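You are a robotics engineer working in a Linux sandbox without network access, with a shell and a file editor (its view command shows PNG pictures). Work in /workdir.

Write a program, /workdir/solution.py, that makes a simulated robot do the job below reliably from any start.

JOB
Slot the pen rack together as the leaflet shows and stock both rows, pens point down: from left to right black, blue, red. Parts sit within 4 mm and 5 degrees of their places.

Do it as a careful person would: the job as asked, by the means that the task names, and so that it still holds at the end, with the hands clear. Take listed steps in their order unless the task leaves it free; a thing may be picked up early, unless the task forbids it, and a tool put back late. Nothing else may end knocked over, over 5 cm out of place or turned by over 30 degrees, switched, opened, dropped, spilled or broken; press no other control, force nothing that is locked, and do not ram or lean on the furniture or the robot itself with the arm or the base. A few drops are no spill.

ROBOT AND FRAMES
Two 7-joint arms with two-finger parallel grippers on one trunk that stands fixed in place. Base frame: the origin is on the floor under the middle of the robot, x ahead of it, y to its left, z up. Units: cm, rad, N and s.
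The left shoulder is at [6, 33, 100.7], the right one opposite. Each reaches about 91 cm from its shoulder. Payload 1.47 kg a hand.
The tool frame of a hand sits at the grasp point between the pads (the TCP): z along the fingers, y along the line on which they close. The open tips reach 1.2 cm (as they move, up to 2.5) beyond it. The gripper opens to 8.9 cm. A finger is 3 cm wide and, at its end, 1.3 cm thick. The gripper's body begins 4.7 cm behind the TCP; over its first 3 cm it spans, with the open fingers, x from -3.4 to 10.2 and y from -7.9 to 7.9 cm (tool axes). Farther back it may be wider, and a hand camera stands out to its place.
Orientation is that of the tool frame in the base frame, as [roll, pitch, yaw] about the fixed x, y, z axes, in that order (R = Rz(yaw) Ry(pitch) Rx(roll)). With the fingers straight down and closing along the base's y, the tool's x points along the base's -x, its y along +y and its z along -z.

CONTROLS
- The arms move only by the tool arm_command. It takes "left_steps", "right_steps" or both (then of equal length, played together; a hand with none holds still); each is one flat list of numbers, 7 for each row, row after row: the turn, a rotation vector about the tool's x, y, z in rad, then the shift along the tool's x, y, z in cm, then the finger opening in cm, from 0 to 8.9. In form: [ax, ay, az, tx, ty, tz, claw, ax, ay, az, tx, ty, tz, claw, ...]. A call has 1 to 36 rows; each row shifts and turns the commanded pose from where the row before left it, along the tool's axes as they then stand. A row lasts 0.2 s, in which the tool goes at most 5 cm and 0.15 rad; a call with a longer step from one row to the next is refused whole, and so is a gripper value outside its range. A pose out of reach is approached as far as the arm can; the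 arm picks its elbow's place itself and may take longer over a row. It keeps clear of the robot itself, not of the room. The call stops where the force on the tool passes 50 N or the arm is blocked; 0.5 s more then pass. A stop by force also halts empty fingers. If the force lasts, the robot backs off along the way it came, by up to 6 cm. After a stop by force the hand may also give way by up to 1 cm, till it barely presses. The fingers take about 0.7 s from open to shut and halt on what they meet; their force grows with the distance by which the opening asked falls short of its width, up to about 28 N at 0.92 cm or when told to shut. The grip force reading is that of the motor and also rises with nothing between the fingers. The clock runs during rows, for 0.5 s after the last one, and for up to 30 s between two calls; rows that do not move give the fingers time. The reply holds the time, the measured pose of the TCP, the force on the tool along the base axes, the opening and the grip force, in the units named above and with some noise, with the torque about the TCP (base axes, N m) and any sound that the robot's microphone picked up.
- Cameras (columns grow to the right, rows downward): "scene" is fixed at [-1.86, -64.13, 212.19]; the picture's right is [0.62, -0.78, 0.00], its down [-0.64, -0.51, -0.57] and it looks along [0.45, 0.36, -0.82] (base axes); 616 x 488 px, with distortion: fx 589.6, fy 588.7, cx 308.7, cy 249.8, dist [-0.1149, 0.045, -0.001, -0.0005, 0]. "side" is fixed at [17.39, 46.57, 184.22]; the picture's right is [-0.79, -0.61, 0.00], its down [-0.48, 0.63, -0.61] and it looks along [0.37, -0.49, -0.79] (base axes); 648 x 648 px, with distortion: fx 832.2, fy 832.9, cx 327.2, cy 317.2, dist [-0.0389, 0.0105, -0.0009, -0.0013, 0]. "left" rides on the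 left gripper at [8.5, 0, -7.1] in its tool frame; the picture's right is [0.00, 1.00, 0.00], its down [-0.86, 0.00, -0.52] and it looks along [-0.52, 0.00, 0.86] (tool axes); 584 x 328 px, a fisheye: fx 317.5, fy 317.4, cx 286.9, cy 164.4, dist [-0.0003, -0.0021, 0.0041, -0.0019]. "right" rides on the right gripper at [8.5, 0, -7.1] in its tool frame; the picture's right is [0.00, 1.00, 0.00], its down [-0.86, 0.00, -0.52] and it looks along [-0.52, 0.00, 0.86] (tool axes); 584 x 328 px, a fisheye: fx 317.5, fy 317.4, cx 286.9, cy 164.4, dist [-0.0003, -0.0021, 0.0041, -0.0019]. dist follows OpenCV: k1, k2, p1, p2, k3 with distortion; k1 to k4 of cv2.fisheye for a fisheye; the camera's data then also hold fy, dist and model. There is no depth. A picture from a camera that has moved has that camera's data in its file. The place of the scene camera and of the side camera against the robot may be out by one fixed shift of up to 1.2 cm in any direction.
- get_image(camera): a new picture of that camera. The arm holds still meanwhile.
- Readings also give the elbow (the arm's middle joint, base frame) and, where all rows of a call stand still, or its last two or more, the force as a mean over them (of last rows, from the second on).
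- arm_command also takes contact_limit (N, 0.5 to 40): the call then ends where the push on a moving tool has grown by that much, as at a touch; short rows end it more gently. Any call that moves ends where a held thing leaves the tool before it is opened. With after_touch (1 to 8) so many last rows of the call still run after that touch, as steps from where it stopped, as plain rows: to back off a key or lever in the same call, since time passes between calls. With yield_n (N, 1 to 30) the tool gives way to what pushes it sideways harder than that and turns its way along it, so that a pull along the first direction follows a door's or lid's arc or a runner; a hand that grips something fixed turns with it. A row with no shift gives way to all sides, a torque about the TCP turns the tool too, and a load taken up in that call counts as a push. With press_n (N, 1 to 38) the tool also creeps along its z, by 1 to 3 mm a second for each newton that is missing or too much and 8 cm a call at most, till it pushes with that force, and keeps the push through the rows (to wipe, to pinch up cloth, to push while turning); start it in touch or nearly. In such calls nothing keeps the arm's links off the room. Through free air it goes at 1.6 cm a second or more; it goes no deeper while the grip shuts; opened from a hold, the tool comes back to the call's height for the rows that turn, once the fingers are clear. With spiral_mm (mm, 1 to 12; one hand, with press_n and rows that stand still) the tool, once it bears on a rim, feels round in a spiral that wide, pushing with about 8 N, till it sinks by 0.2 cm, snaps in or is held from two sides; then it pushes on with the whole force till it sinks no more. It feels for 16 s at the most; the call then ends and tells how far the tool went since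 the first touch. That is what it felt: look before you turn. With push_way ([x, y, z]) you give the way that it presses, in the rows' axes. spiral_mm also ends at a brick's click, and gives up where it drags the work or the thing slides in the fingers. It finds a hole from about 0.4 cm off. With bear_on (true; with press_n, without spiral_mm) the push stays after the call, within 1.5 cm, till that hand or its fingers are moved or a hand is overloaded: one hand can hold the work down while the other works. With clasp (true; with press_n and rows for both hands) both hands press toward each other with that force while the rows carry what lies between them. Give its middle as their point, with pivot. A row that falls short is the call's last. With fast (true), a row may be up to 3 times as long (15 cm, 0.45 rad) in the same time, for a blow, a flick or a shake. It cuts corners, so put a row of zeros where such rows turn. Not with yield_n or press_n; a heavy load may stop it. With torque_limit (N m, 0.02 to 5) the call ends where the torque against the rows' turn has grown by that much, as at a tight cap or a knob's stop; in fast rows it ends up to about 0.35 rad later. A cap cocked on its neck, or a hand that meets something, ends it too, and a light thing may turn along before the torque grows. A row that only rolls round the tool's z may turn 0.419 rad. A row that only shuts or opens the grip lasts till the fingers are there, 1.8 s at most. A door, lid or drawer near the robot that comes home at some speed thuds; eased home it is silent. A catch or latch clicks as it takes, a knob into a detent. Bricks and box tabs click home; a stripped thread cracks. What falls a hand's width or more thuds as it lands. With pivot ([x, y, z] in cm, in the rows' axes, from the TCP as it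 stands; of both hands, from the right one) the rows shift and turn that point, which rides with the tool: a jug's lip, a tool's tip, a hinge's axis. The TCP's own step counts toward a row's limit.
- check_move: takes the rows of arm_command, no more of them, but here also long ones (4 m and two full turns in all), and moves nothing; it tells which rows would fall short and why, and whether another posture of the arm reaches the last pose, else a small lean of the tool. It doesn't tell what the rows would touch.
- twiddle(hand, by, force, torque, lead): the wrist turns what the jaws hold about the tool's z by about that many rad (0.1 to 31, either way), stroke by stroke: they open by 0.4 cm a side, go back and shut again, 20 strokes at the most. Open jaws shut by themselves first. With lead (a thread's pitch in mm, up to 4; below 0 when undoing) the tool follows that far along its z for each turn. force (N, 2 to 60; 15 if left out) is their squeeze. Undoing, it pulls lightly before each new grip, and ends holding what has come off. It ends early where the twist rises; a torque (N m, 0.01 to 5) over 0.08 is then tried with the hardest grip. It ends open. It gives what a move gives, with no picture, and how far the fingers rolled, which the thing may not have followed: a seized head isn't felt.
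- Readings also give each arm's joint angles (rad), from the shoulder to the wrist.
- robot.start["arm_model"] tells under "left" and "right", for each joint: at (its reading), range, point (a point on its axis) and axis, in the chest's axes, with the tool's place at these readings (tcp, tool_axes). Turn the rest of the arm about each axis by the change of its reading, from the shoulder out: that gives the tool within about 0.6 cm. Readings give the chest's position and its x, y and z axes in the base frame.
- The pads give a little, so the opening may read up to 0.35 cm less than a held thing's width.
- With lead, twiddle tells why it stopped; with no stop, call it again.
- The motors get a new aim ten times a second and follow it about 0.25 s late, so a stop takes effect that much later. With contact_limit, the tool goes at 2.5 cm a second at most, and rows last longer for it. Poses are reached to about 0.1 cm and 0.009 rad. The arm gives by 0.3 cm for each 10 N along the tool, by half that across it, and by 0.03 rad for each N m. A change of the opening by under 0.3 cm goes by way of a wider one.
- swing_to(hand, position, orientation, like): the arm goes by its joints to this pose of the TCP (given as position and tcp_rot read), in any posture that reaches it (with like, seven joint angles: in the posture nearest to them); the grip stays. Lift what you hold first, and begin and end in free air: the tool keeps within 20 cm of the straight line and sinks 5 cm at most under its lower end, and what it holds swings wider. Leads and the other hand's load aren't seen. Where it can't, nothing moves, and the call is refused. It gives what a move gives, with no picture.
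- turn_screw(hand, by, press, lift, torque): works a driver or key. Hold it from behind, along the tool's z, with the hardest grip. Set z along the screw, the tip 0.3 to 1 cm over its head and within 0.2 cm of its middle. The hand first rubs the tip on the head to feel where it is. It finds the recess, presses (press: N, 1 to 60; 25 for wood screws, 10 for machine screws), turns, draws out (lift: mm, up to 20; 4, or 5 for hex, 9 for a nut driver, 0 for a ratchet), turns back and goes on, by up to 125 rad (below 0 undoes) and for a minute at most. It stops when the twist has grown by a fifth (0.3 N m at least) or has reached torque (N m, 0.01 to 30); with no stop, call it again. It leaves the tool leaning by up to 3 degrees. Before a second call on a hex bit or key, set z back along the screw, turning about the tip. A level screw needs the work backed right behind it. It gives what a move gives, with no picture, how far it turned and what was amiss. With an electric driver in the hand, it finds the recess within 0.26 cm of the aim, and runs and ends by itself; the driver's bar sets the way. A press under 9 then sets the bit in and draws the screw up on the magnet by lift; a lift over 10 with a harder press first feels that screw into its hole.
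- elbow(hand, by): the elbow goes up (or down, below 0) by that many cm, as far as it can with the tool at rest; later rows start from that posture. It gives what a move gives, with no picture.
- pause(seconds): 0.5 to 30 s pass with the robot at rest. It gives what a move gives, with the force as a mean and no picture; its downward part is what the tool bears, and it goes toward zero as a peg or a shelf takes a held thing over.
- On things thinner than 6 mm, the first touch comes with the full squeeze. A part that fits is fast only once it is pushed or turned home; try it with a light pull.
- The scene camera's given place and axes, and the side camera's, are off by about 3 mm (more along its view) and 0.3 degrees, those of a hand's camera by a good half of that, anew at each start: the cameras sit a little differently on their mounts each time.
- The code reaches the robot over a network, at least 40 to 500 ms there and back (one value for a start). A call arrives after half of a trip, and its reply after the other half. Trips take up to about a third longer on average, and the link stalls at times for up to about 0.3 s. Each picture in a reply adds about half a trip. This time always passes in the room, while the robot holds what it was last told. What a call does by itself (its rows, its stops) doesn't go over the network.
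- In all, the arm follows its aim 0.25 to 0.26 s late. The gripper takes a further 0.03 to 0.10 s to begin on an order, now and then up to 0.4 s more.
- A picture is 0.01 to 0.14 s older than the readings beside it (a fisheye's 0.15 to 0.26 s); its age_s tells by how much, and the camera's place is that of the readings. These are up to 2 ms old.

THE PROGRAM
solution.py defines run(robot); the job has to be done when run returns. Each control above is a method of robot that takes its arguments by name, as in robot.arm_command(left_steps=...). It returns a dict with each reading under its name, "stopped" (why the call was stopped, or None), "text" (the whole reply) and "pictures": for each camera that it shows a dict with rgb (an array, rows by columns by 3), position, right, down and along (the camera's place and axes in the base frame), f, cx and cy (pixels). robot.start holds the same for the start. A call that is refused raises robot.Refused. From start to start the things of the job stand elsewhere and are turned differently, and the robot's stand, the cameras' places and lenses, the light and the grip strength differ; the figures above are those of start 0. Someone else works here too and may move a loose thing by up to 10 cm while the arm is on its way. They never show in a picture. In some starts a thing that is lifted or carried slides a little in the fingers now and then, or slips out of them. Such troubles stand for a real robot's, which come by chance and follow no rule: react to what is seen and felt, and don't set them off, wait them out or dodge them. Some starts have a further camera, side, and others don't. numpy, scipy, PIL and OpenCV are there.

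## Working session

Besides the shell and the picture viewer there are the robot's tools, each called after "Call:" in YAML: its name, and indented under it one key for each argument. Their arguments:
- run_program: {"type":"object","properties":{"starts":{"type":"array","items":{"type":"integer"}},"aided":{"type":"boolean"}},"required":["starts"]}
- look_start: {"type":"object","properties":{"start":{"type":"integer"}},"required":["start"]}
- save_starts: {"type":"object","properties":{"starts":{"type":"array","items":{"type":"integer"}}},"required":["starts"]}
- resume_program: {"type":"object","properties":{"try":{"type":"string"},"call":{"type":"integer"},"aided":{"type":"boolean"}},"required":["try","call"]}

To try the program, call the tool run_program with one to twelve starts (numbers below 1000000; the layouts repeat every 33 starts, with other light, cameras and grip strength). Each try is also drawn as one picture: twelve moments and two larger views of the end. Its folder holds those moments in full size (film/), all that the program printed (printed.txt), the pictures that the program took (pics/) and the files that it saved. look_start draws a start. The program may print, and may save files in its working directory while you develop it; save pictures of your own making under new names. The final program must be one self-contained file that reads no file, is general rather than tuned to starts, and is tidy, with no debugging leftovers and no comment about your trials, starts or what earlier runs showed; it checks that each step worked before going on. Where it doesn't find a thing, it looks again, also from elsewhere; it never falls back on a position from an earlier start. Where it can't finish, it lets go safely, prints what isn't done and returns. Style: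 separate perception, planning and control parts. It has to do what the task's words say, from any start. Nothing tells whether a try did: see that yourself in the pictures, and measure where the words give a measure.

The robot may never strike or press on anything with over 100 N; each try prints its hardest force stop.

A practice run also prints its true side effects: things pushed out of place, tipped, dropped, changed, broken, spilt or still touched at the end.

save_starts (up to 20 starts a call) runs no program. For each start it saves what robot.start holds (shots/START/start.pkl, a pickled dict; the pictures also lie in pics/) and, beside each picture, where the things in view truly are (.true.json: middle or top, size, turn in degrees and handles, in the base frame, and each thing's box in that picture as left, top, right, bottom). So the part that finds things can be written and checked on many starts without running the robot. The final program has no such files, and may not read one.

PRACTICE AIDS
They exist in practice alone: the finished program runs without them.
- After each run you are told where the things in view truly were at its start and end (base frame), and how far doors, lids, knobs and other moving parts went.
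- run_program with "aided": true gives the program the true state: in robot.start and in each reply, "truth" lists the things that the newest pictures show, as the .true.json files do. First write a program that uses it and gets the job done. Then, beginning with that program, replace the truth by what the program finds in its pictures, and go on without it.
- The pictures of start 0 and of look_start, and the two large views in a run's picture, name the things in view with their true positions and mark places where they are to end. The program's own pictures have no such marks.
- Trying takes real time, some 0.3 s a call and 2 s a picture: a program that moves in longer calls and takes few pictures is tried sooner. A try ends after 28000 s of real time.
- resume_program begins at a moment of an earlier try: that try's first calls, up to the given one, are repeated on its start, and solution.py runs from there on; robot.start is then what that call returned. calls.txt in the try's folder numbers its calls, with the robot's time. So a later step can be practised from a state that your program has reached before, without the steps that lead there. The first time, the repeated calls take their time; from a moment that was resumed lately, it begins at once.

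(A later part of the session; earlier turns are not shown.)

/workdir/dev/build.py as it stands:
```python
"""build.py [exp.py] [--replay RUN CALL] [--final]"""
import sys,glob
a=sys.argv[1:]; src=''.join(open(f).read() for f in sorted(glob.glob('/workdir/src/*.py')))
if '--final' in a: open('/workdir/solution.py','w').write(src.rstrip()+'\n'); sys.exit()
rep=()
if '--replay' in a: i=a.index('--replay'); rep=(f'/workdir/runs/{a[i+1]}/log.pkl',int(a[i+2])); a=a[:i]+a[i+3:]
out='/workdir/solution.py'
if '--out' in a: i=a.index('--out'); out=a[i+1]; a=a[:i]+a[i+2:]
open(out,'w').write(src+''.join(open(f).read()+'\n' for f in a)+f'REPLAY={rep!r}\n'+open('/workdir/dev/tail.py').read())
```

```bash
cd /workdir && python3 dev/build.py && wc -l src/* solution.py && cp -r src /tmp/src_bak_10 && cat src/00_head* src/10_geometry* src/20_shapes*
```

```text
    26 src/00_head.py
   228 src/10_geometry.py
   242 src/20_shapes.py
   262 src/30_vision.py
   145 src/35_find.py
   183 src/36_strays.py
   343 src/38_scene.py
    98 src/40_body.py
   121 src/45_plan.py
   279 src/46_grasp.py
    95 src/47_order.py
   148 src/50_control.py
   194 src/55_arms.py
   266 src/57_handle.py
   120 src/60_job.py
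  2825 solution.py
  5575 total
"""Assemble the slot-together pen rack and stock it with pens.

Lengths are in cm, forces in N and angles in degrees unless a name says otherwise.
Poses are 4 x 4 matrices in the robot's base frame.
"""

import contextlib
import functools
import itertools
import math

import cv2
import numpy as np
from scipy.ndimage import distance_transform_edt, gaussian_filter, maximum_filter
from scipy.sparse.csgraph import dijkstra
from scipy.spatial.transform import Rotation


class Trouble(Exception):
    """A step did not work; the message says what was seen or felt."""


class Blocked(Trouble):
    """An arm has no way to where it should go; nothing has moved."""


# ======================================================================
# Geometry
# ======================================================================

X, Y, Z = np.eye(3)
RANDOM = np.random.default_rng(0)


def unit(v):
    v = np.asarray(v, float)
    return v / np.maximum(np.linalg.norm(v, axis=-1, keepdims=True), 1e-12)


def turn(vector):
    """Rotation matrix of a rotation vector."""
    angle = math.sqrt(vector[0] ** 2 + vector[1] ** 2 + vector[2] ** 2)
    if angle < 1e-12:
        return np.eye(3)
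    x, y, z = vector[0] / angle, vector[1] / angle, vector[2] / angle
    k = np.array([[0, -z, y], [z, 0, -x], [-y, x, 0]])
    return np.eye(3) + math.sin(angle) * k + (1 - math.cos(angle)) * k @ k


def turn_vector(rotation):
    """Rotation vector of a rotation matrix."""
    skew = np.array([rotation[2, 1] - rotation[1, 2], rotation[0, 2] - rotation[2, 0],
                     rotation[1, 0] - rotation[0, 1]]) / 2
    sine, cosine = math.sqrt(skew @ skew), (np.trace(rotation) - 1) / 2
    if cosine < -0.99:
        return Rotation.from_matrix(rotation).as_rotvec()
    return skew if sine < 1e-9 else skew * math.atan2(sine, cosine) / sine


def pose(rotation=None, position=(0, 0, 0)):
    result = np.eye(4)
    if rotation is not None:
        result[:3, :3] = rotation
    result[:3, 3] = position
    return result


def shift(x=0.0, y=0.0, z=0.0):
    return pose(None, (x, y, z))


def spin(axis, degrees):
    return pose(turn(np.asarray(axis, float) * math.radians(degrees)))


def inverse(frame):
    return pose(frame[:3, :3].T, -frame[:3, :3].T @ frame[:3, 3])


def squared(frame):
    """The frame with its rounding errors taken out."""
    left, _, right = np.linalg.svd(frame[:3, :3])
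    return pose(left @ right, frame[:3, 3])


def moved(frame, offset):
    """The frame shifted along the base axes."""
    return pose(frame[:3, :3], frame[:3, 3] + offset)


def apply(frame, points):
    return np.asarray(points, float) @ frame[:3, :3].T + frame[:3, 3]


def as_frame(twist):
    """Small motion [shift, rotation vector] as a frame."""
    return pose(turn(twist[3:]), twist[:3])


def as_twist(frame):
    return np.concatenate([frame[:3, 3], turn_vector(frame[:3, :3])])


def line(a, b, step, degrees):
    """Poses along the straight way from a to b, both included, at most a step and an angle apart."""
    twist = as_twist(inverse(a) @ b)
    count = max(1, math.ceil(max(np.linalg.norm(twist[:3]) / step, math.degrees(np.linalg.norm(twist[3:])) / degrees)))
    shares = np.linspace(0, 1, count + 1)[:, None]
    rotations = Rotation.from_rotvec(shares * twist[3:]).as_matrix()
    return a @ frames_from(rotations[..., 0], rotations[..., 2], shares * twist[:3])


def gap_between(a, b):
    """Distance in cm and angle in degrees between two poses."""
    twist = as_twist(inverse(a) @ b)
    return np.array([np.linalg.norm(twist[:3]), math.degrees(np.linalg.norm(twist[3:]))])


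def angles_between(first, second):
    """Angles in degrees between each of a stack of poses and each of another."""
    return np.degrees(np.arccos(np.clip((np.einsum("aij,bij->ab", first[:, :3, :3], second[:, :3, :3]) - 1) / 2, -1, 1)))


def heading(vector):
    return math.degrees(math.atan2(vector[1], vector[0]))


def slant(vector):
    """Angle in degrees between a direction and straight up."""
    return math.degrees(math.acos(np.clip(unit(vector)[2], -1, 1)))


def wrap(degrees):
    return (degrees + 180) % 360 - 180


def hand_pose(position, azimuth, tilt=0.0, roll=0.0):
    """Tool pose with the fingers down and the camera side toward the azimuth.

    Tilt swings the fingers toward the camera side, roll swings them along the closing line.
    """
    return shift(*position) @ spin(Z, azimuth) @ spin(X, 180) @ spin(Y, tilt) @ spin(X, roll)


class Boxes:
    """A set of oriented boxes, for hiding edges and for clearance checks."""

    def __init__(self, frames=(), halves=()):
        self.frames = np.reshape(np.array(frames, float), (-1, 4, 4))
        self.halves = np.reshape(np.array(halves, float), (-1, 3))

    @classmethod
    def spanning(cls, *spans):
        """Axis-aligned boxes, each given as (x0, x1, y0, y1, z0, z1)."""
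        spans = np.reshape(np.array(spans, float), (-1, 3, 2))
        return cls([shift(*middle) for middle in spans.mean(2)], abs(spans[..., 1] - spans[..., 0]) / 2)

    @classmethod
    def joined(cls, sets):
        sets = [cls()] + list(sets)
        return cls(np.concatenate([s.frames for s in sets]), np.concatenate([s.halves for s in sets]))

    def placed(self, frame):
        return Boxes(frame @ self.frames, self.halves)

    @property
    def middle(self):
        return np.average(self.frames[:, :3, 3], 0, self.halves.prod(1))

    @property
    def lowest(self):
        return (self.frames[:, 2, 3] - (abs(self.frames[:, 2, :3]) * self.halves).sum(1)).min()

    def local(self, points):
        """Points in each box's axes: boxes by points by 3."""
        return (points[None] - self.frames[:, None, :3, 3]) @ self.frames[:, :3, :3]

    def holds(self, points):
        """Which points lie in a box."""
        return (abs(self.local(points)) <= self.halves[:, None]).all(2).any(0)

    def hides(self, points, eye, slack=0.04):
        """Which points have a box between them and the eye."""
        if not len(self.frames) or not len(points):
            return np.zeros(len(points), bool)
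        start, end = self.local(points), self.local(eye[None])
        halves = self.halves[:, None] - slack
        outside = (abs(end) > halves).any(2)
        way = end - start
        way[abs(way) < 1e-9] = 1e-9
        low, high = (-halves - start) / way, (halves - start) / way
        enter, leave = np.minimum(low, high).max(2), np.maximum(low, high).min(2)
        return ((enter < leave) & (leave > 0) & (enter < 1) & outside).any(0)

    def distances(self, eye, rays):
        """How far each ray from the eye goes before it meets a box; boxes around the eye do not count."""
        result = np.full(rays.shape[:-1], np.inf)
        for frame, half, start in zip(self.frames, self.halves, self.local(eye[None])[:, 0]):
            near = rays @ (frame[:3, 3] - eye) > math.sqrt(start @ start - half @ half) if start @ start > half @ half else result > 0
            way = rays[near] @ frame[:3, :3] + 1e-12
            enter, leave = ((-half * np.sign(way) - start) / way).max(1), ((half * np.sign(way) - start) / way).min(1)
            result[near] = np.minimum(result[near], np.where((enter < leave) & (enter > 0), enter, np.inf))
        return result

    def grown(self, margin):
        return Boxes(self.frames, self.halves + margin)

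    def swept(self, way):
        """The boxes widened to cover a shift."""
        frames = self.frames.copy()
        frames[:, :3, 3] += way / 2
        return Boxes(frames, self.halves + abs(way @ self.frames[:, :3, :3]) / 2)

    def gaps(self, frames, halves, cap=3.5):
        """For boxes given as frames (..., 4, 4) and halves (..., 3): the room to this set, up to cap."""
        shape = frames.shape[:-2]
        frames, halves = frames.reshape(-1, 4, 4), np.broadcast_to(halves, shape + (3,)).reshape(-1, 3)
        result, back = np.full(len(frames), cap), self.frames[:, :3, :3].transpose(0, 2, 1)
        reach = np.linalg.norm(halves, axis=1) + cap
        for first in range(0, len(frames), 400):
            centres = back @ frames[first:first + 400, :3, 3].T - back @ self.frames[:, :3, 3:]
            excess = np.maximum(abs(centres) - self.halves[..., None], 0)
            mine, near = np.nonzero((excess * excess).sum(1) < reach[first:first + 400] ** 2)
            rotations = np.ascontiguousarray((back[mine] @ frames[first + near, :3, :3]).transpose(1, 2, 0))
            np.minimum.at(result, first + near, separation(rotations, centres[mine, :, near].T, self.halves[mine].T, halves[first + near].T))
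        return result.reshape(shape)


def separation(r, t, a, b):
    """Widest gap along a separating axis between pairs of boxes; below 0 they overlap.

    The second box is turned by r and shifted by t against the first, a and b are their halves, and the last axis counts the pairs.
    """
    size, t, a, b = abs(r), np.ascontiguousarray(t)[:, None], np.ascontiguousarray(a)[:, None], np.ascontiguousarray(b)[None]
    faces_a = abs(t) - a - (size * b).sum(1, keepdims=True)
    faces_b = abs((r * t).sum(0, keepdims=True)) - b - (size * a).sum(0, keepdims=True)
    i, j = [1, 2, 0], [2, 0, 1]
    edges = (abs(t[j] * r[i] - t[i] * r[j]) - a[i] * size[j] - a[j] * size[i]
             - b[:, i] * size[:, j] - b[:, j] * size[:, i] - 1e-4) / np.sqrt(1.0001 - r * r)
    return np.maximum(np.maximum(faces_a.max((0, 1)), faces_b.max((0, 1))), edges.max((0, 1)))


def frames_from(x_axes, z_axes, positions):
    """A stack of poses from stacks of axes and positions."""
    frames = np.zeros((len(positions), 4, 4))
    frames[:, :3] = np.stack([x_axes, np.cross(z_axes, x_axes), z_axes, positions], -1)
    frames[:, 3, 3] = 1
    return frames


def dot(a, b):
    return (a * b).sum(-1, keepdims=True)


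# ======================================================================
# The things: their shapes, and where they belong in the rack
# ======================================================================

class Shape:
    """A rigid thing in its own axes: boxes that fill it and samples along its edges.

    Each sample has the direction of its edge, the normals of the broad and of the narrow face
    that meet there, and the way across the narrow face to the edge on its other side.
    """

    def __init__(self, colour, *spans, spacing=0.45):
        self.colour, self.boxes, self.spacing = colour, Boxes.spanning(*spans), spacing
        self.middle = self.boxes.middle if spans else np.zeros(3)
        self.points, self.along, self.broad, self.narrow, self.across = (np.zeros((0, 3)) for _ in range(5))

    def add_edge(self, a, b, broad, narrow, depth):
        a, b = np.array(a, float), np.array(b, float)
        length = np.linalg.norm(b - a)
        if length < 0.3:
            return
        end = min(0.25, length / 2)
        count = int((length - 2 * end) / self.spacing) + 1
        spots = np.linspace(end, length - end, count) if count > 1 else np.array([length / 2])
        direction = (b - a) / length
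        self.points = np.vstack([self.points, a + spots[:, None] * direction])
        for name, value in (("along", direction), ("broad", broad), ("narrow", narrow),
                            ("across", -depth * np.asarray(broad))):
            setattr(self, name, np.vstack([getattr(self, name), np.tile(value, (count, 1))]))

    def add_rim(self, corners, normal, depth, hole=False):
        """A closed outline on a broad face; its walls reach depth behind that face."""
        corners = np.array(corners, float)
        following = np.roll(corners, -1, 0)
        sense = np.sign(np.cross(corners, following).sum(0) @ normal) * (-1 if hole else 1)
        for a, b in zip(corners, following):
            self.add_edge(a, b, normal, sense * np.cross(unit(b - a), normal), depth)

    def add_block(self, x0, x1, y0, y1, z0, z1):
        """Top rim and upright edges of a block."""
        corners = [(x0, y0, z1), (x1, y0, z1), (x1, y1, z1), (x0, y1, z1)]
        self.add_rim(corners, Z, z1 - z0)
        for x, y, _ in corners:
            self.add_edge((x, y, z0), (x, y, z1), X * np.sign(2 * x - x0 - x1), Y * np.sign(2 * y - y0 - y1), x1 - x0)

    def add_sheet(self, corners, normal, holes=()):
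        """Both rims of a flat part and of its holes, and its sharp corners; these are given in its middle plane."""
        corners = np.array(corners, float)
        for side in (normal, -normal):
            self.add_rim(corners + side * SHEET / 2, side, SHEET)
            for hole in holes:
                self.add_rim(np.array(hole) + side * SHEET / 2, side, SHEET, hole=True)
        legs = np.roll(corners, -1, 0) - corners
        axis = normal * np.sign(np.cross(corners, legs).sum(0) @ normal)
        for corner, before, after in zip(corners, np.roll(legs, 1, 0), legs):
            if np.cross(unit(before), unit(after)) @ axis > 0.9:
                self.add_edge(corner - normal * SHEET / 2, corner + normal * SHEET / 2, np.cross(unit(before), axis),
                              np.cross(unit(after), axis), np.linalg.norm(after))

    def edges(self, eye):
        """Edge samples turned to the eye: points, directions, ways inward, whether they are contours,
        and the way across the narrow face where that face shows."""
        ray = eye - self.points
        broad, narrow = dot(self.broad, ray)[:, 0] > 0, dot(self.narrow, ray)[:, 0] > 0
        shown = broad | narrow
        return [values[shown] for values in (self.points, self.along, -self.broad - self.narrow, broad != narrow,
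                                             self.across * narrow[:, None])]


class RoundShape:
    """A turned thing along its z axis, given as (height, radius) pairs, with heights where its colour changes."""

    colour = "any"

    def __init__(self, profile, bands, *spans):
        heights, radii = np.array(profile, float).T
        self.boxes = Boxes.spanning(*spans)
        self.middle = self.boxes.middle
        self.heights = np.arange(heights[0] + 0.3, heights[-1] - 0.2, 0.3)
        self.radii = np.interp(self.heights, heights, radii)
        self.arcs = np.array([(*band, angle) for band in bands for angle in (-0.35, 0, 0.35)]
                             + [(*profile[-1], angle) for angle in np.linspace(1.7, 2 * math.pi - 1.7, 7)])

    def edges(self, eye):
        near = unit([eye[0], eye[1], 0])
        side = np.cross(Z, near)
        flanks = [self.heights[:, None] * Z + sign * self.radii[:, None] * side for sign in (1, -1)]
        height, radius, angle = self.arcs.T[..., None]
        points = np.vstack(flanks + [height * Z + radius * (np.cos(angle) * near + np.sin(angle) * side)])
        along = np.vstack([np.tile(Z, (2 * len(self.heights), 1)), np.cos(angle) * side - np.sin(angle) * near])
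        return points, along, points * [-1, -1, 0], np.ones(len(points), bool), np.zeros_like(points)


def centred(x, y, length, width, z):
    return [(x + sx * length / 2, y + sy * width / 2, z) for sx, sy in ((-1, -1), (1, -1), (1, 1), (-1, 1))]


SHEET = 0.5                                  # thickness of all flat parts
SLAB_TOP, STEP_TOP, GROOVE_FLOOR = 2.0, 5.4, 0.6
GROOVE_Y, GROOVE_LENGTH = 6.61, 13.02
SIDE_LENGTH, SIDE_HEIGHT = 12.9, 12.4
ROW_X = (-3.95, 1.65)                        # front row, back row
SHOULDER_Z = (5.38, 8.8)                     # where the plates rest on a side panel
TAB_LENGTH, TAB_HEIGHT = 1.6, 1.0
COLUMN_Y = (3.6, 0.0, -3.6)                  # left to right, seen from the front
HOLE, POCKET_DEPTH = 1.46, 1.0
RISER_X, FORK_X, FORK_FLOOR, NOTCH_DEPTH = 3.93, 5.04, 10.24, 2.0
PLATE_WIDTH, PLATE_LENGTH = 3.8, 16.6
HEADER_LENGTH, HEADER_HEIGHT = 17.6, 12.5
PEN_LENGTH, PEN_POINT = 14.2, 1.55
COLOURS = ("black", "blue", "red")


def base_shape():
    slab, step = (-7.55, 7.55, -8.5, 8.5, 0, SLAB_TOP), (-0.54, 3.83, -5.8, 5.8, SLAB_TOP, STEP_TOP)
    shape = Shape("white", slab, step)
    shape.add_block(*slab)
    shape.add_block(*step)
    for y in (GROOVE_Y, -GROOVE_Y):
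        shape.add_rim(centred(0, y, GROOVE_LENGTH, 0.62, SLAB_TOP), Z, SLAB_TOP - GROOVE_FLOOR, hole=True)
    for (x, z), y in itertools.product(zip(ROW_X, (SLAB_TOP, STEP_TOP)), COLUMN_Y):
        shape.add_rim(centred(x, y, HOLE, HOLE, z), Z, POCKET_DEPTH, hole=True)
    return shape


def side_shape():
    """Origin in the middle of the bottom edge, x toward the fork."""
    end, half, (low, high), top = SIDE_LENGTH / 2, SHEET / 2, SHOULDER_Z, SIDE_HEIGHT
    riser, near, far = RISER_X, FORK_X - 0.3, FORK_X + 0.3
    tabs = [(x - TAB_LENGTH / 2, x + TAB_LENGTH / 2, z, z + TAB_HEIGHT) for x, z in zip(ROW_X, SHOULDER_Z)]
    pieces = [(-end, end, 0, low), (-0.85, end, low, high), (riser, end, high, FORK_FLOOR),
              (riser, near, FORK_FLOOR, top), (far, end, FORK_FLOOR, top)] + tabs
    shape = Shape("white", *[(x0, x1, -half, half, z0, z1) for x0, x1, z0, z1 in pieces], spacing=0.35)

    def over(x0, x1, z0, z1):
        return [(x0, z0), (x0, z1 - 0.2), (x0 + 0.2, z1), (x1 - 0.2, z1), (x1, z1 - 0.2), (x1, z0)]

    fork = [(near - 0.13, top), (near, top - 0.13), (near, FORK_FLOOR), (far, FORK_FLOOR), (far, top - 0.13), (far + 0.13, top)]
    outline = ([(-end, 0), (-end, low)] + over(*tabs[0]) + [(-1.66, low), (-0.83, high)] + over(*tabs[1])
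               + [(riser, high), (riser, top)] + fork + [(end, top), (end, 0)])
    shape.add_sheet([(x, 0, z) for x, z in outline], Y)
    return shape


def plate_shape():
    """Origin in the very middle, y along its length."""
    x, y, z = PLATE_WIDTH / 2, PLATE_LENGTH / 2, SHEET / 2
    shape = Shape("white", (-x, x, -y, y, -z, z), spacing=0.35)
    holes = [centred(0, at, HOLE, HOLE, 0) for at in COLUMN_Y] + [centred(0, at, 1.72, 0.62, 0) for at in (GROOVE_Y, -GROOVE_Y)]
    shape.add_sheet(centred(0, 0, PLATE_WIDTH, PLATE_LENGTH, 0), Z, holes)
    return shape


def header_shape():
    """Origin in the middle of the bottom edge, x toward its back."""
    end, top, half = HEADER_LENGTH / 2, HEADER_HEIGHT, SHEET / 2
    shape = Shape("white", (-half, half, -end, end, 0, top))
    inner, outer = GROOVE_Y - 0.32, GROOVE_Y + 0.32
    left = [(inner, 0), (inner, NOTCH_DEPTH), (outer, NOTCH_DEPTH), (outer, 0), (end, 0),
            (end, top - 0.7), (end - 0.25, top - 0.25), (end - 0.7, top)]
    shape.add_sheet([(0, y, z) for y, z in left + [(-y, z) for y, z in reversed(left)]], X)
    return shape


def block_shape(depth, width, height):
    span = (-depth / 2, depth / 2, -width / 2, width / 2, 0, height)
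    shape = Shape("wood", span)
    shape.add_block(*span)
    return shape


BASE, SIDE, PLATE, HEADER = base_shape(), side_shape(), plate_shape(), header_shape()
HOLDER, PEN_BLOCK = block_shape(12.5, 20.0, 2.0), block_shape(9.0, 12.5, 5.0)
PEN = RoundShape([(0, 0.1), (PEN_POINT, 0.45), (2.0, 0.5), (12.9, 0.51), (13.05, 0.3), (PEN_LENGTH, 0.3)],
                 [(PEN_POINT, 0.45), (5.05, 0.5), (7.82, 0.5), (13.05, 0.3)],
                 (-0.55, 0.55, -0.55, 0.55, 0, 13.05), (-0.3, 0.3, -0.3, 0.3, 13.05, PEN_LENGTH))
LEAFLET = Shape("white")                     # origin in the middle of its front foot, x toward its back
LEAFLET.boxes = Boxes([spin(Y, 25) @ shift(1, 0, 15)], [(1.5, 21.5, 15.5)])
SPINS = {SIDE: [0], HEADER: [0], PLATE: [0, 180], PEN: range(0, 360, 15)}      # turns about z that leave a part the same


def aligned(shape, frame, target):
    """Of the poses that leave a part as it is, the one nearest to the target."""
    return min((frame @ spin(Z, angle) for angle in SPINS[shape]), key=lambda option: gap_between(option, target)[1])


def misfit(shape, frame, target):
    """A part's pose in the axes of the target, as a shift in cm and a turn in degrees."""
    error = as_twist(inverse(target) @ aligned(shape, frame, target))
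    return error[:3], np.degrees(error[3:]) * [1, 1, shape is not PEN]


def sits(shape, frame, target, lean=5):
    """Whether a part is all the way down at a place in a stand; a pen has play in its hole."""
    offset, angles = misfit(shape, frame, target)
    return (abs(offset) < ((0.9, 0.9, 0.6) if shape is PEN else (0.4, 0.6, 0.35))).all() and max(abs(angles)) < (18 if shape is PEN else lean)


class Seat:
    """A part's place in the axes of the base, whose x runs from its front to its back.

    Ends are the points of the part that must find their openings, and guides the seats of the parts that have
    these openings (None for the base). Over its place, the part reaches them at the height entry,
    and is clear of the rack at the height clear.
    """

    def __init__(self, name, shape, frame, ends, guides, entry, clear=None, colour=None):
        self.name, self.shape, self.frame, self.ends, self.guides = name, shape, frame, np.array(ends, float), guides
        self.entry, self.clear, self.colour = entry, clear or entry, colour
        self.hover, self.kind = self.clear + 1.2, (shape, colour)


def rack_steps():
    """The seats, step by step as in the leaflet."""
    corners, slots = np.outer((1, -1), SIDE_LENGTH / 2 * X), np.outer((1, -1), GROOVE_Y * Y)
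    sides = [Seat(f"{name} side panel", SIDE, shift(0, y, GROOVE_FLOOR), corners, [None, None], SLAB_TOP - GROOVE_FLOOR)
             for name, y in (("left", GROOVE_Y), ("right", -GROOVE_Y))]
    plates = [Seat(f"{name} hole plate", PLATE, shift(x, 0, GROOVE_FLOOR + z + SHEET / 2), slots - SHEET / 2 * Z, sides, TAB_HEIGHT)
              for name, x, z in zip(("front", "back"), ROW_X, SHOULDER_Z)]
    header = Seat("header", HEADER, shift(FORK_X, 0, GROOVE_FLOOR + FORK_FLOOR - NOTCH_DEPTH), slots, sides,
                  NOTCH_DEPTH, NOTCH_DEPTH + SIDE_HEIGHT - FORK_FLOOR)
    pens = []
    for name, x, top, plate in (("back", ROW_X[1], STEP_TOP, plates[1]), ("front", ROW_X[0], SLAB_TOP, plates[0])):
        depth = plate.frame[2, 3] + SHEET / 2 - top + POCKET_DEPTH
        pens += [Seat(f"{colour} pen of the {name} row", PEN, shift(x, y, top - POCKET_DEPTH), [PEN_POINT * Z], [plate],
                      depth - PEN_POINT, depth, colour) for colour, y in zip(COLOURS, COLUMN_Y)]
    return [sides, plates, [header], pens[:3], pens[3:]]


STEPS = rack_steps()
SEATS = [seat for step in STEPS for seat in step]

# Places in the axes of the panel holder and of the pen block.
HOLDER_SLOTS = [shift(x, 0, 0.6) for x in (-4.5, 0.0, 4.5)]
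SLOT_TURNS = {SIDE: (90, -90), HEADER: (0, 180)}
BLOCK_HOLES = [shift(x, y, 0.6) for x in (-2.4, 2.4) for y in (4.2, 0.0, -4.2)]
HOLDER_ROOM = Boxes.spanning(*[(x - 0.4, x + 0.4 + lean, -end, end, 2, 13)
                               for x, end, lean in ((-4.5, 6.6, 0), (0, 6.6, 0), (4.5, 8.9, 0.7))])
BLOCK_ROOM = Boxes.joined(PEN.boxes.placed(hole) for hole in BLOCK_HOLES)
REST_HEIGHT = 1.2
```

```bash
cd /workdir && cat src/30_vision* src/35_find*
```

```text
# ======================================================================
# Perception: pictures and model fitting
# ======================================================================

LABELS = {"table": 0, "white": 1, "wood": 2}
PIXEL_NOISE = 0.5                            # of one edge sample, allowing for errors that neighbours share
FAINTEST = 6.0                               # the weakest change of colour across a pixel that counts as an edge
SHAPE_NOISE = 0.02                           # how far a real edge may lie from that of its shape
MOUNT_SPREAD = np.array([0.2, 0.2, 0.3, 0.003, 0.003, 0.003])


def camera_pose(picture):
    return squared(pose(np.column_stack([picture["right"], picture["down"], picture["along"]]), picture["position"]))


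class Camera:
    """A lens, and how the camera has been found to sit against its given pose."""

    def __init__(self, picture):
        self.focal = np.array([picture["f"], picture.get("fy", picture["f"])])
        self.centre = np.array([picture["cx"], picture["cy"]])
        self.size = np.array(np.shape(picture["rgb"])[1::-1])
        self.fisheye = picture.get("model") == "fisheye"
        self.dist = np.concatenate([np.ravel(picture.get("dist", [])), np.zeros(5)])
        self.error, self.gains = np.eye(4), None

    def develop(self, rgb):
        """A picture smoothed, and scaled so that the brightest things in the camera's first one are white."""
        image = cv2.GaussianBlur(np.asarray(rgb, np.float32), (0, 0), 0.6)
        if self.gains is None:
            darkest = image.min(2)
            self.gains = 200 / image[darkest >= np.percentile(darkest, 98)].mean(0)
        return image * self.gains

    def project(self, local):
        x, y, z, k = local[..., 0], local[..., 1], local[..., 2], self.dist
        if self.fisheye:
            radius = np.hypot(x, y) + 1e-12
            angle = np.minimum(np.arctan2(radius, z), 1.4)
            a2 = angle * angle
            scale = angle * (1 + a2 * (k[0] + a2 * (k[1] + a2 * (k[2] + a2 * k[3])))) / radius
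            u, v = x * scale, y * scale
        else:
            x, y = x / np.maximum(z, 1e-3), y / np.maximum(z, 1e-3)
            r2 = np.minimum(x * x + y * y, 1.0)
            scale = 1 + r2 * (k[0] + r2 * (k[1] + r2 * k[4]))
            u = x * scale + 2 * k[2] * x * y + k[3] * (r2 + 2 * x * x)
            v = y * scale + k[2] * (r2 + 2 * y * y) + 2 * k[3] * x * y
        return np.stack([u, v], -1) * self.focal + self.centre

    def rays(self):
        """The direction in which each pixel looks."""
        pixels = np.stack(np.meshgrid(*map(np.arange, self.size)), -1)
        spread = (pixels - self.centre) / self.focal
        for _ in range(3):
            angle = np.linalg.norm(spread, axis=2, keepdims=True)
            rays = np.dstack([spread * np.sinc(angle / math.pi), np.cos(angle)])
            spread += (pixels - self.project(rays)) / self.focal
        return rays


class View:
    """A camera at one place, with the robot's parts that block its sight, and the picture if one was taken."""

    def __init__(self, camera, given, blocked, rgb=None):
        self.camera, self.given, self.blocked = camera, given, blocked
        self.image = None if rgb is None else camera.develop(rgb)

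    @property
    def pose(self):
        return self.given @ self.camera.error

    def project(self, points):
        frame = self.pose
        return self.camera.project((points - frame[:3, 3]) @ frame[:3, :3])

    def sees(self, points, others):
        """Which points lie in the picture with nothing before them."""
        pixels = self.project(points)
        result = ((pixels >= 4) & (pixels <= self.camera.size - 5)).all(-1)
        result[result] = ~Boxes.joined([others, self.blocked]).hides(points[result], self.pose[:3, 3])
        return result

    def colours(self, pixels):
        """Colours at pixel positions given in an array of shape (n, m, 2)."""
        return cv2.remap(self.image, pixels.astype(np.float32), None, cv2.INTER_LINEAR, borderMode=cv2.BORDER_REPLICATE)


def label(colours):
    """How much each colour looks like the green table, a white part or wood, from 0 to 1."""
    red, green, blue = np.moveaxis(np.log(colours + 4), -1, 0)
    greenish = np.clip((green - (red + blue) / 2 - 0.05) / 0.08, 0, 1)
    warm, cold = np.clip((red - blue - 0.25) / 0.2, 0, 1), np.clip((blue - red - 0.3) / 0.2, 0, 1)
    bright = np.clip((colours[..., 1] - 45) / 30, 0, 1)
    brown = np.clip((red - green - 0.04) / 0.08, 0, 1) * (red - blue > 0.12)
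    wood = np.maximum(warm, brown) * (red - green < 0.75) * np.clip((colours[..., 0] - 25) / 20, 0, 1)
    return np.stack([greenish * (1 - warm) * (1 - cold), (1 - greenish) * (1 - warm) * (1 - cold) * bright, wood], -1)


def tinted(colours, name):
    """Which colours pass for white or for one of the pens' colours."""
    if name == "white":
        return label(colours)[..., LABELS["white"]]
    red, green, blue = np.moveaxis(colours + 8, -1, 0)
    reddish, bluish = red > 1.75 * green, blue > 1.3 * np.maximum(red, green)
    return {"red": reddish, "blue": bluish & ~reddish, "black": (colours.max(-1) < 57) & ~reddish & ~bluish}[name]


class Outline:
    """The edge samples of a thing that one view can measure, and where the picture really has them.

    Samples that only just peep out from behind something else are left out.
    """

    def __init__(self, view, shape, frame, others, stride=1):
        self.view, self.colour, others = view, shape.colour, others.grown(0.12)
        eye = apply(inverse(frame), view.pose[:3, 3])
        points, along, inward, contour, across = (values[::stride] for values in shape.edges(eye))
        hiding = Boxes.joined([others, shape.boxes.placed(frame)]) if isinstance(shape, Shape) else others
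        seen = view.sees(apply(frame, points), hiding)
        points, along, inward, contour, across = (values[seen] for values in (points, along, inward, contour, across))
        pixels, ahead, within, beside = view.project(apply(frame, points + np.stack([0 * along, 0.1 * along, 0.1 * inward, across])))
        tangent = unit(ahead - pixels)
        normal = tangent[:, ::-1] * [1, -1]
        normal *= np.where(dot(within - pixels, normal) > 0, -1, 1)      # out of the thing
        width = abs(dot(beside - pixels, normal))[:, 0]
        blurred = (width > 0.6) & (width < 4)           # two edges too close to tell apart
        keep = (contour | ~blurred) & (np.linalg.norm(ahead - pixels, axis=1) > 0.25)
        self.points, self.pixels, self.tangent, self.normal = points[keep], pixels[keep], tangent[keep], normal[keep]
        zoom = view.camera.focal[0] / np.linalg.norm(eye - points, axis=1)
        self.weight = (np.where(blurred, 0.15, np.where(contour, 1.0, 0.6)) / (PIXEL_NOISE ** 2 + (SHAPE_NOISE * zoom) ** 2))[keep]
        self.leeway = np.maximum(np.where(blurred, 1.6, 0.9), 2.5 * SHAPE_NOISE * zoom)[keep]
        self.contour, self.found = contour[keep], np.ones(len(self.points), bool)

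    def plausible(self, profile):
        """Along each sample's line of colours: where an edge would have the thing on its inner side."""
        if self.colour == "wood":
            redness = np.log((profile[..., 0] + 4) / (profile[..., 1] + 4))
            inner, outer = redness[:, :-10], redness[:, 10:]
            return np.where(self.contour[:, None], (inner - outer > 0.08) & (inner > -0.08), np.minimum(inner, outer) > 0.05)
        table, white, wood = np.moveaxis(label(profile), -1, 0)
        own, foreign = (white, table + wood + (profile.max(2) < 30)) if self.colour == "white" else (1 - table, 0 * table)
        return ((own[:, 10:] - own[:, :-10]) * self.contour[:, None] < 0.4) & (foreign[:, :-10] < 0.9)

    def search(self, reach):
        """Move each sample to the best edge of its direction within reach pixels."""
        if not len(self.points):
            return self
        steps = np.arange(-reach - 1.5, reach + 1.51, 0.25)
        line = self.pixels[:, None] + steps[:, None] * self.normal[:, None]
        before, middle, after = (self.view.colours(line + k * self.tangent[:, None]) for k in (-1, 0, 1))
        profile = (before + middle + after) / 3
        strength = np.linalg.norm(profile[:, 6:-2] - profile[:, 2:-6], axis=2)
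        crosswise = np.linalg.norm(after - before, axis=2)[:, 5:-5] / 2
        inner, steps = strength[:, 1:-1], steps[4:-4]
        peak = (inner >= strength[:, 2:]) & (inner > strength[:, :-2]) & (inner > np.maximum(FAINTEST, 1.8 * crosswise))
        merit = np.where(peak & self.plausible(profile), np.sqrt(inner) * np.exp(-1.1 * (steps[1:-1] / reach) ** 2), 0)
        rough = steps[merit.argmax(1) + 1]
        mass = np.exp(-0.5 * (steps - rough[:, None]) ** 2) * strength ** 2
        fine = (mass * steps).sum(1) / np.maximum(mass.sum(1), 1e-9)
        self.pixels = self.pixels + (rough + np.clip(1.5 * (fine - rough), -0.4, 0.4))[:, None] * self.normal
        self.found = merit.max(1) > 0
        return self

    def linearise(self, frame):
        """World points, their misses in pixels across the edge, and how these change as the points shift."""
        world = apply(frame, self.points)
        pixels = self.view.project(world + np.vstack([np.zeros(3), 0.01 * np.eye(3)])[:, None])
        return world, dot(pixels[0] - self.pixels, self.normal)[:, 0], dot(pixels[1:] - pixels[0], self.normal)[..., 0].T / 0.01


class Group:
    """Shapes that move as one, each with its pose in the axes of the group."""

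    def __init__(self, members):
        self.members = members
        self.boxes = Boxes.joined(shape.boxes.placed(offset) for shape, offset in members)


def outlines_of(view, shape, frame, others):
    """The outline of a shape, or the outlines of a group's members in the axes of the group."""
    if not isinstance(shape, Group):
        return [Outline(view, shape, frame, others)]
    filled, outlines = [member.boxes.placed(frame @ offset) for member, offset in shape.members], []
    for index, (member, offset) in enumerate(shape.members):
        outlines.append(Outline(view, member, frame @ offset, Boxes.joined([others] + filled[:index] + filled[index + 1:])))
        outlines[-1].points = apply(offset, outlines[-1].points)
    return outlines


def twist_slopes(world, slopes, axes):
    """Slopes against a small motion of the points in the given axes."""
    local = slopes @ axes[:3, :3]
    return np.hstack([local, np.cross(apply(inverse(axes), world), local)])


def add_misses(information, pull, outline, misses, rows, scale):
    """Add an outline to the normal equations; samples that miss by more than the scale count less."""
    weights = outline.weight * outline.found / (1 + (misses / scale) ** 2)
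    return information + rows.T @ (rows * weights[:, None]), pull + rows.T @ (weights * misses)


class Fit:
    """The pose at which the edges of a shape, or of a group, best meet those in the pictures.

    The pose may leave the guess by about the spread: shifts in cm and turns in rad, in the given axes.
    """

    def __init__(self, shape, guess, views, spread, others=Boxes(), axes=None, reaches=(6, 3, 2), start=None):
        axes, state = guess if axes is None else axes, np.zeros(6) if start is None else start
        self.frame = axes @ as_frame(state) @ inverse(axes) @ guess
        for reach in reaches:
            self.outlines = [outline.search(reach) for view in views for outline in outlines_of(view, shape, self.frame, others)]
            for scale in (reach / 2, reach / 4, max(0.4, reach / 6)):
                equations, self.misses = (np.diag(spread ** -2.0), state / spread ** 2), []
                for outline in self.outlines:
                    world, misses, slopes = outline.linearise(self.frame)
                    equations = add_misses(*equations, outline, misses, twist_slopes(world, slopes, axes @ as_frame(state)), scale)
                    self.misses.append(misses)
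                state = state - np.linalg.solve(*equations)
                self.frame = squared(axes @ as_frame(state) @ inverse(axes) @ guess)
        met = [outline.found & (abs(misses) < outline.leeway) for outline, misses in zip(self.outlines, self.misses)]
        self.hits, self.count = sum(map(np.sum, met)), sum(map(len, met))
        self.latest = np.concatenate([each for each, outline in zip(met, self.outlines) if outline.view is views[-1]])
        self.support, self.evidence = self.hits / (self.count + 5.0), self.hits - 0.45 * self.count


def fit_mounts(shapes, guesses, views, spread, others):
    """Correct how the cameras sit on their mounts, along with the poses of some shapes that others may hide; returns these poses."""
    cameras, frames = list({view.camera: 0 for view in views}), guesses
    prior = np.concatenate([spread] * len(shapes) + [MOUNT_SPREAD] * len(cameras)) ** -2.0
    state = np.array([np.zeros(6)] * len(shapes) + [as_twist(camera.error) for camera in cameras])
    for reach in (6, 3, 2):
        outlines = [[Outline(view, *entry).search(reach) for view in views] for entry in zip(shapes, frames, others)]
        for scale in (reach / 2, reach / 4, max(0.4, reach / 6)):
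            equations = np.diag(prior), prior * state.ravel()
            for index, frame in enumerate(frames):
                for outline in outlines[index]:
                    world, misses, slopes = outline.linearise(frame)
                    rows = np.zeros((len(world), *state.shape))
                    rows[:, index] = twist_slopes(world, slopes, frame)
                    rows[:, len(shapes) + cameras.index(outline.view.camera)] = -twist_slopes(world, slopes, outline.view.pose)
                    equations = add_misses(*equations, outline, misses, rows.reshape(-1, state.size), scale)
            state = state - np.linalg.solve(*equations).reshape(state.shape)
            frames = [guess @ as_frame(twist) for guess, twist in zip(guesses, state)]
            for camera, twist in zip(cameras, state[len(shapes):]):
                camera.error = as_frame(twist)
    return frames


def best_of(fits):
    return max(fits, key=lambda fit: fit.evidence, default=None)


def search_fit(shape, guess, views, spread, others, axes=None, enough=0.8, first=None):
    """A fit from the guess or from a first offset to it; where that is poor, the best of those from around the guess."""
    best = Fit(shape, guess, views, spread, others, axes, start=first)
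    loose = spread * (spread > [0.22, 0.22, 0.22, 0.025, 0.025, 0.025])
    for start in (sign * step for step in np.diag(loose) if step.any() for sign in (1, -1)):
        if best.support < enough:
            best = best_of([best, Fit(shape, guess, views, spread, others, axes, reaches=(9, 5, 3, 2), start=start)])
    return best
# ======================================================================
# Perception: finding the things on the table
# ======================================================================

TABLE_Z = 74.0
WORK_AREA = ((42.0, 108.0), (-56.0, 64.0))
CELL = 0.5
SEEN = 0.45                                  # share of a thing's edges that must show for it to count as there
HARDLY_SEEN = 0.3                            # below this, even a part that is known to have gone home counts as absent
CLEARLY_SEEN = 0.7                           # the same for a lying plate, which half matches itself one hole further on

# How far a guess of a pose may be out: shifts in cm and turns in rad.
STANDING = np.array([1.0, 1.0, 0.03, 0.002, 0.002, 0.12])        # a thing on the table
UNMOVED = np.array([0.15, 0.15, 0.03, 0.002, 0.002, 0.015])      # the same, if nobody has touched it
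IN_HAND = {SIDE: np.array([0.4, 0.04, 0.4, 0.006, 0.1, 0.006]), HEADER: np.array([0.4, 0.04, 0.4, 0.006, 0.1, 0.006]),
           PLATE: np.array([0.2, 0.04, 0.2, 0.012, 0.1, 0.012]), PEN: np.array([0.12, 0.1, 0.4, 0.01, 0.025, 0.01])}   # pinch's axes
LOOSELY_HELD = np.array([0.5, 0.15, 0.5, 0.05, 0.2, 0.04])       # the same in a makeshift grasp
STORED = {SIDE: np.array([0.15, 0.15, 0.05, 0.05, 0.004, 0.015]), HEADER: np.array([0.15, 0.2, 0.05, 0.004, 0.05, 0.015]),
          PEN: np.array([0.2, 0.2, 0.1, 0.04, 0.04, 1e-4])}
SEATED = {SIDE: np.array([0.06, 0.07, 0.05, 0.05, 0.004, 0.008]), HEADER: np.array([0.1, 0.35, 0.06, 0.006, 0.03, 0.01]),
          PLATE: np.array([0.12, 0.35, 0.06, 0.006, 0.015, 0.012]), PEN: np.array([0.2, 0.2, 0.1, 0.065, 0.065, 1e-4])}
LINKED = np.array([1, 1, 1, 0.2, 1, 1])                          # the share of that left to a side panel under a plate
LEANING = {SIDE: np.eye(6)[3], HEADER: np.eye(6)[4]}             # the turn by which a panel leans in its slot
UNSEATED = np.array([0, 0, 0.25, 0.01, 0.01, 0])                 # more, where a part may not have gone home


def plan_grid(height):
    xs, ys = (np.arange(low, high, CELL) for low, high in WORK_AREA)
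    return np.stack(np.meshgrid(xs, ys, [height], indexing="ij"), -1)[:, :, 0]


def plan_maps(views, colour, height, others):
    """Two maps of the level plane at a height: how much it looks like the colour, and whether it does in all views."""
    grid = plan_grid(height)
    total, count, always = np.zeros(grid.shape[:2]), np.zeros(grid.shape[:2]), np.ones(grid.shape[:2])
    for view in views:
        seen = view.sees(grid.reshape(-1, 3), others).reshape(grid.shape[:2])
        labels = label(view.colours(view.project(grid)))
        total += seen * (labels[..., LABELS[colour]] - labels[..., LABELS["table"]] * (colour != "table"))
        count += seen
        always = np.where(seen, np.minimum(always, labels[..., LABELS[colour]]), always)
    return (total / np.maximum(count, 1)).astype(np.float32), np.where(count > 0, always, 0.2).astype(np.float32)


def spot(views, others, colour, depth, width, height, count, yaws=range(-90, 90, 4), open_back=False):
    """Likely places, best first, of a level rectangle of one colour with something else around it."""
    grid, (alike, always) = plan_grid(height), plan_maps(views, colour, height, others)
    span = int((math.hypot(depth, width) / 2 + 2.5) / CELL)
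    offsets = np.stack(np.meshgrid(*[np.arange(-span, span + 1) * CELL] * 2, [0], indexing="ij"), -1)[:, :, 0]
    scores = []
    for yaw in yaws:
        local = offsets @ spin(Z, yaw)[:3, :3]
        outside = np.maximum(abs(local[..., 0]) - depth / 2, abs(local[..., 1]) - width / 2)
        inside = np.clip(0.5 - outside / CELL, 0, 1).astype(np.float32)
        ring = ((outside > 0.3) & (outside < 1.8) & ~(open_back & (local[..., 0] > depth / 2))).astype(np.float32)
        scores.append(cv2.filter2D(alike, -1, inside / inside.sum()) - 1.5 * cv2.filter2D(always, -1, ring / ring.sum()))
    best, which, places = np.max(scores, 0), np.argmax(scores, 0), []
    while len(places) < count and best.max() > 0.15:
        at = np.unravel_index(best.argmax(), best.shape)
        places.append(shift(grid[at][0], grid[at][1], TABLE_Z) @ spin(Z, yaws[which[at]]))
        best[np.linalg.norm(grid - grid[at], axis=2) < 3.0] = -np.inf
    return places


def upright(frame, height=TABLE_Z):
    return shift(frame[0, 3], frame[1, 3], height) @ spin(Z, heading(frame[:3, 0]))


def find_stand(shape, sought, unknown, views, others):
    """The base, the panel holder or the pen block, sought alone or as a group; things not yet known may fill some room in it."""
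    depth, width, height = 2 * shape.boxes.halves[0]
    guesses = spot(views, others, shape.colour, depth, width, TABLE_Z + height, 2)
    guesses = [guess @ spin(Z, yaw) for guess in guesses for yaw in range(0, 360, 90 if shape is BASE else 360)]
    return best_of(Fit(sought, guess, views, STANDING, Boxes.joined([others, unknown.placed(guess)]), reaches=(8, 4, 2.5, 2))
                   for guess in guesses)


def find_plates(views, others):
    """Fits of a hole plate lying level on its rest or on the table, best first, each at another place."""
    fits = [Fit(PLATE, moved(guess, (height + SHEET / 2) * Z), views, STANDING, others, reaches=(7, 4, 2.5, 2))
            for height in (REST_HEIGHT, 0.0) for guess in spot(views, others, "white", PLATE_WIDTH, PLATE_LENGTH, TABLE_Z + height + SHEET, 6)]
    return distinct(fits, 3.0)


def find_leaflet(views, others):
    """Rough pose of the leaflet, from the pale strip where it meets the table."""
    places = spot(views, others, "white", 4.0, 42.0, TABLE_Z, 1, range(-46, 47, 2), open_back=True)
    return places[0] @ shift(-2.0, 0, 0) if places else None


def distinct(fits, distance):
    kept = []
    for fit in sorted(fits, key=lambda fit: -fit.support):
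        if all(gap_between(fit.frame, other.frame)[0] > distance for other in kept):
            kept.append(fit)
    return kept


def find_panels(holder, views, others):
    """For each slot of the holder: the shape, the place in the holder and the fit of the panel that suits it best."""
    found = [None] * len(HOLDER_SLOTS)
    for _ in range(2):
        for index, slot in enumerate(HOLDER_SLOTS):
            hiding = Boxes.joined([others] + [entry[0].boxes.placed(entry[2].frame) for at, entry in enumerate(found)
                                              if entry and at != index and entry[2].support > SEEN])
            options = [(shape, slot @ spin(Z, yaw)) for shape, yaw in ((SIDE, 90), (SIDE, -90), (HEADER, 0))]
            found[index] = max(((shape, place, Fit(shape, holder @ place, views, STORED[shape], hiding, start=lean * LEANING[shape]))
                                for shape, place in options for lean in (-0.05, 0.0, 0.05)), key=lambda entry: entry[2].evidence)
    return found


def fit_slid(fit, shape, guess, views, spread, others, pinch):
    """A poor fit of a held thing, or a clearly better one for the thing slid down or swivelled between the pads."""
    down, wider = -unit(pinch[2, :3] * [1, 0, 1]), spread * [3, 2, 3, 2, 2, 2]
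    starts = [np.concatenate([far * down, angle * Y]) for far in np.arange(0, 3.6, 0.7) for angle in (0, 0.14, -0.14, 0.3, -0.3)]
    best = best_of(Fit(shape, guess, views, wider, others, pinch, reaches=(9, 5, 3, 2), start=start) for start in starts)
    return best if best.evidence > fit.evidence + 5 + 0.08 * fit.count else fit


def print_faces_front(header, views, others):
    """Whether the blue band shows on the front of the header (1), on its back (-1) or is not seen (0)."""
    votes = 0.0
    for side in (-1, 1):
        band = apply(header, [(side * 0.3, y, z) for y in np.arange(-7.5, 7.6, 0.5) for z in (10.0, 10.6, 11.2)])
        for view in views:
            seen = view.sees(band, Boxes.joined([others, HEADER.boxes.placed(header)]))
            if seen.any():
                red, _, blue = view.colours(view.project(band[seen])[None])[0].T
                votes -= side * ((blue > 1.4 * red).sum() - 0.15 * seen.sum())
    return int(np.sign(votes)) if abs(votes) > 5 else 0


def pen_colour(pen, views, others):
    """Colour of the barrel of a pen at this pose, or None if no pen shows there."""
    barrel = apply(pen, np.arange(8.0, 12.1, 0.2)[:, None] * Z)
    votes = np.zeros(len(COLOURS) + 1)
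    for view in views:
        broadside = np.linalg.norm(np.cross(unit(view.pose[:3, 3] - barrel[-1]), pen[:3, 2]))
        seen = view.sees(barrel, others) & (broadside > 0.2)
        if seen.any():
            counts = [tinted(view.colours(view.project(barrel[seen])[None]), colour).sum() for colour in COLOURS]
            votes += broadside * np.array(counts + [(seen.sum() - sum(counts)) / 2])
    return (*COLOURS, None)[votes.argmax()] if votes.sum() >= 2 else None
```

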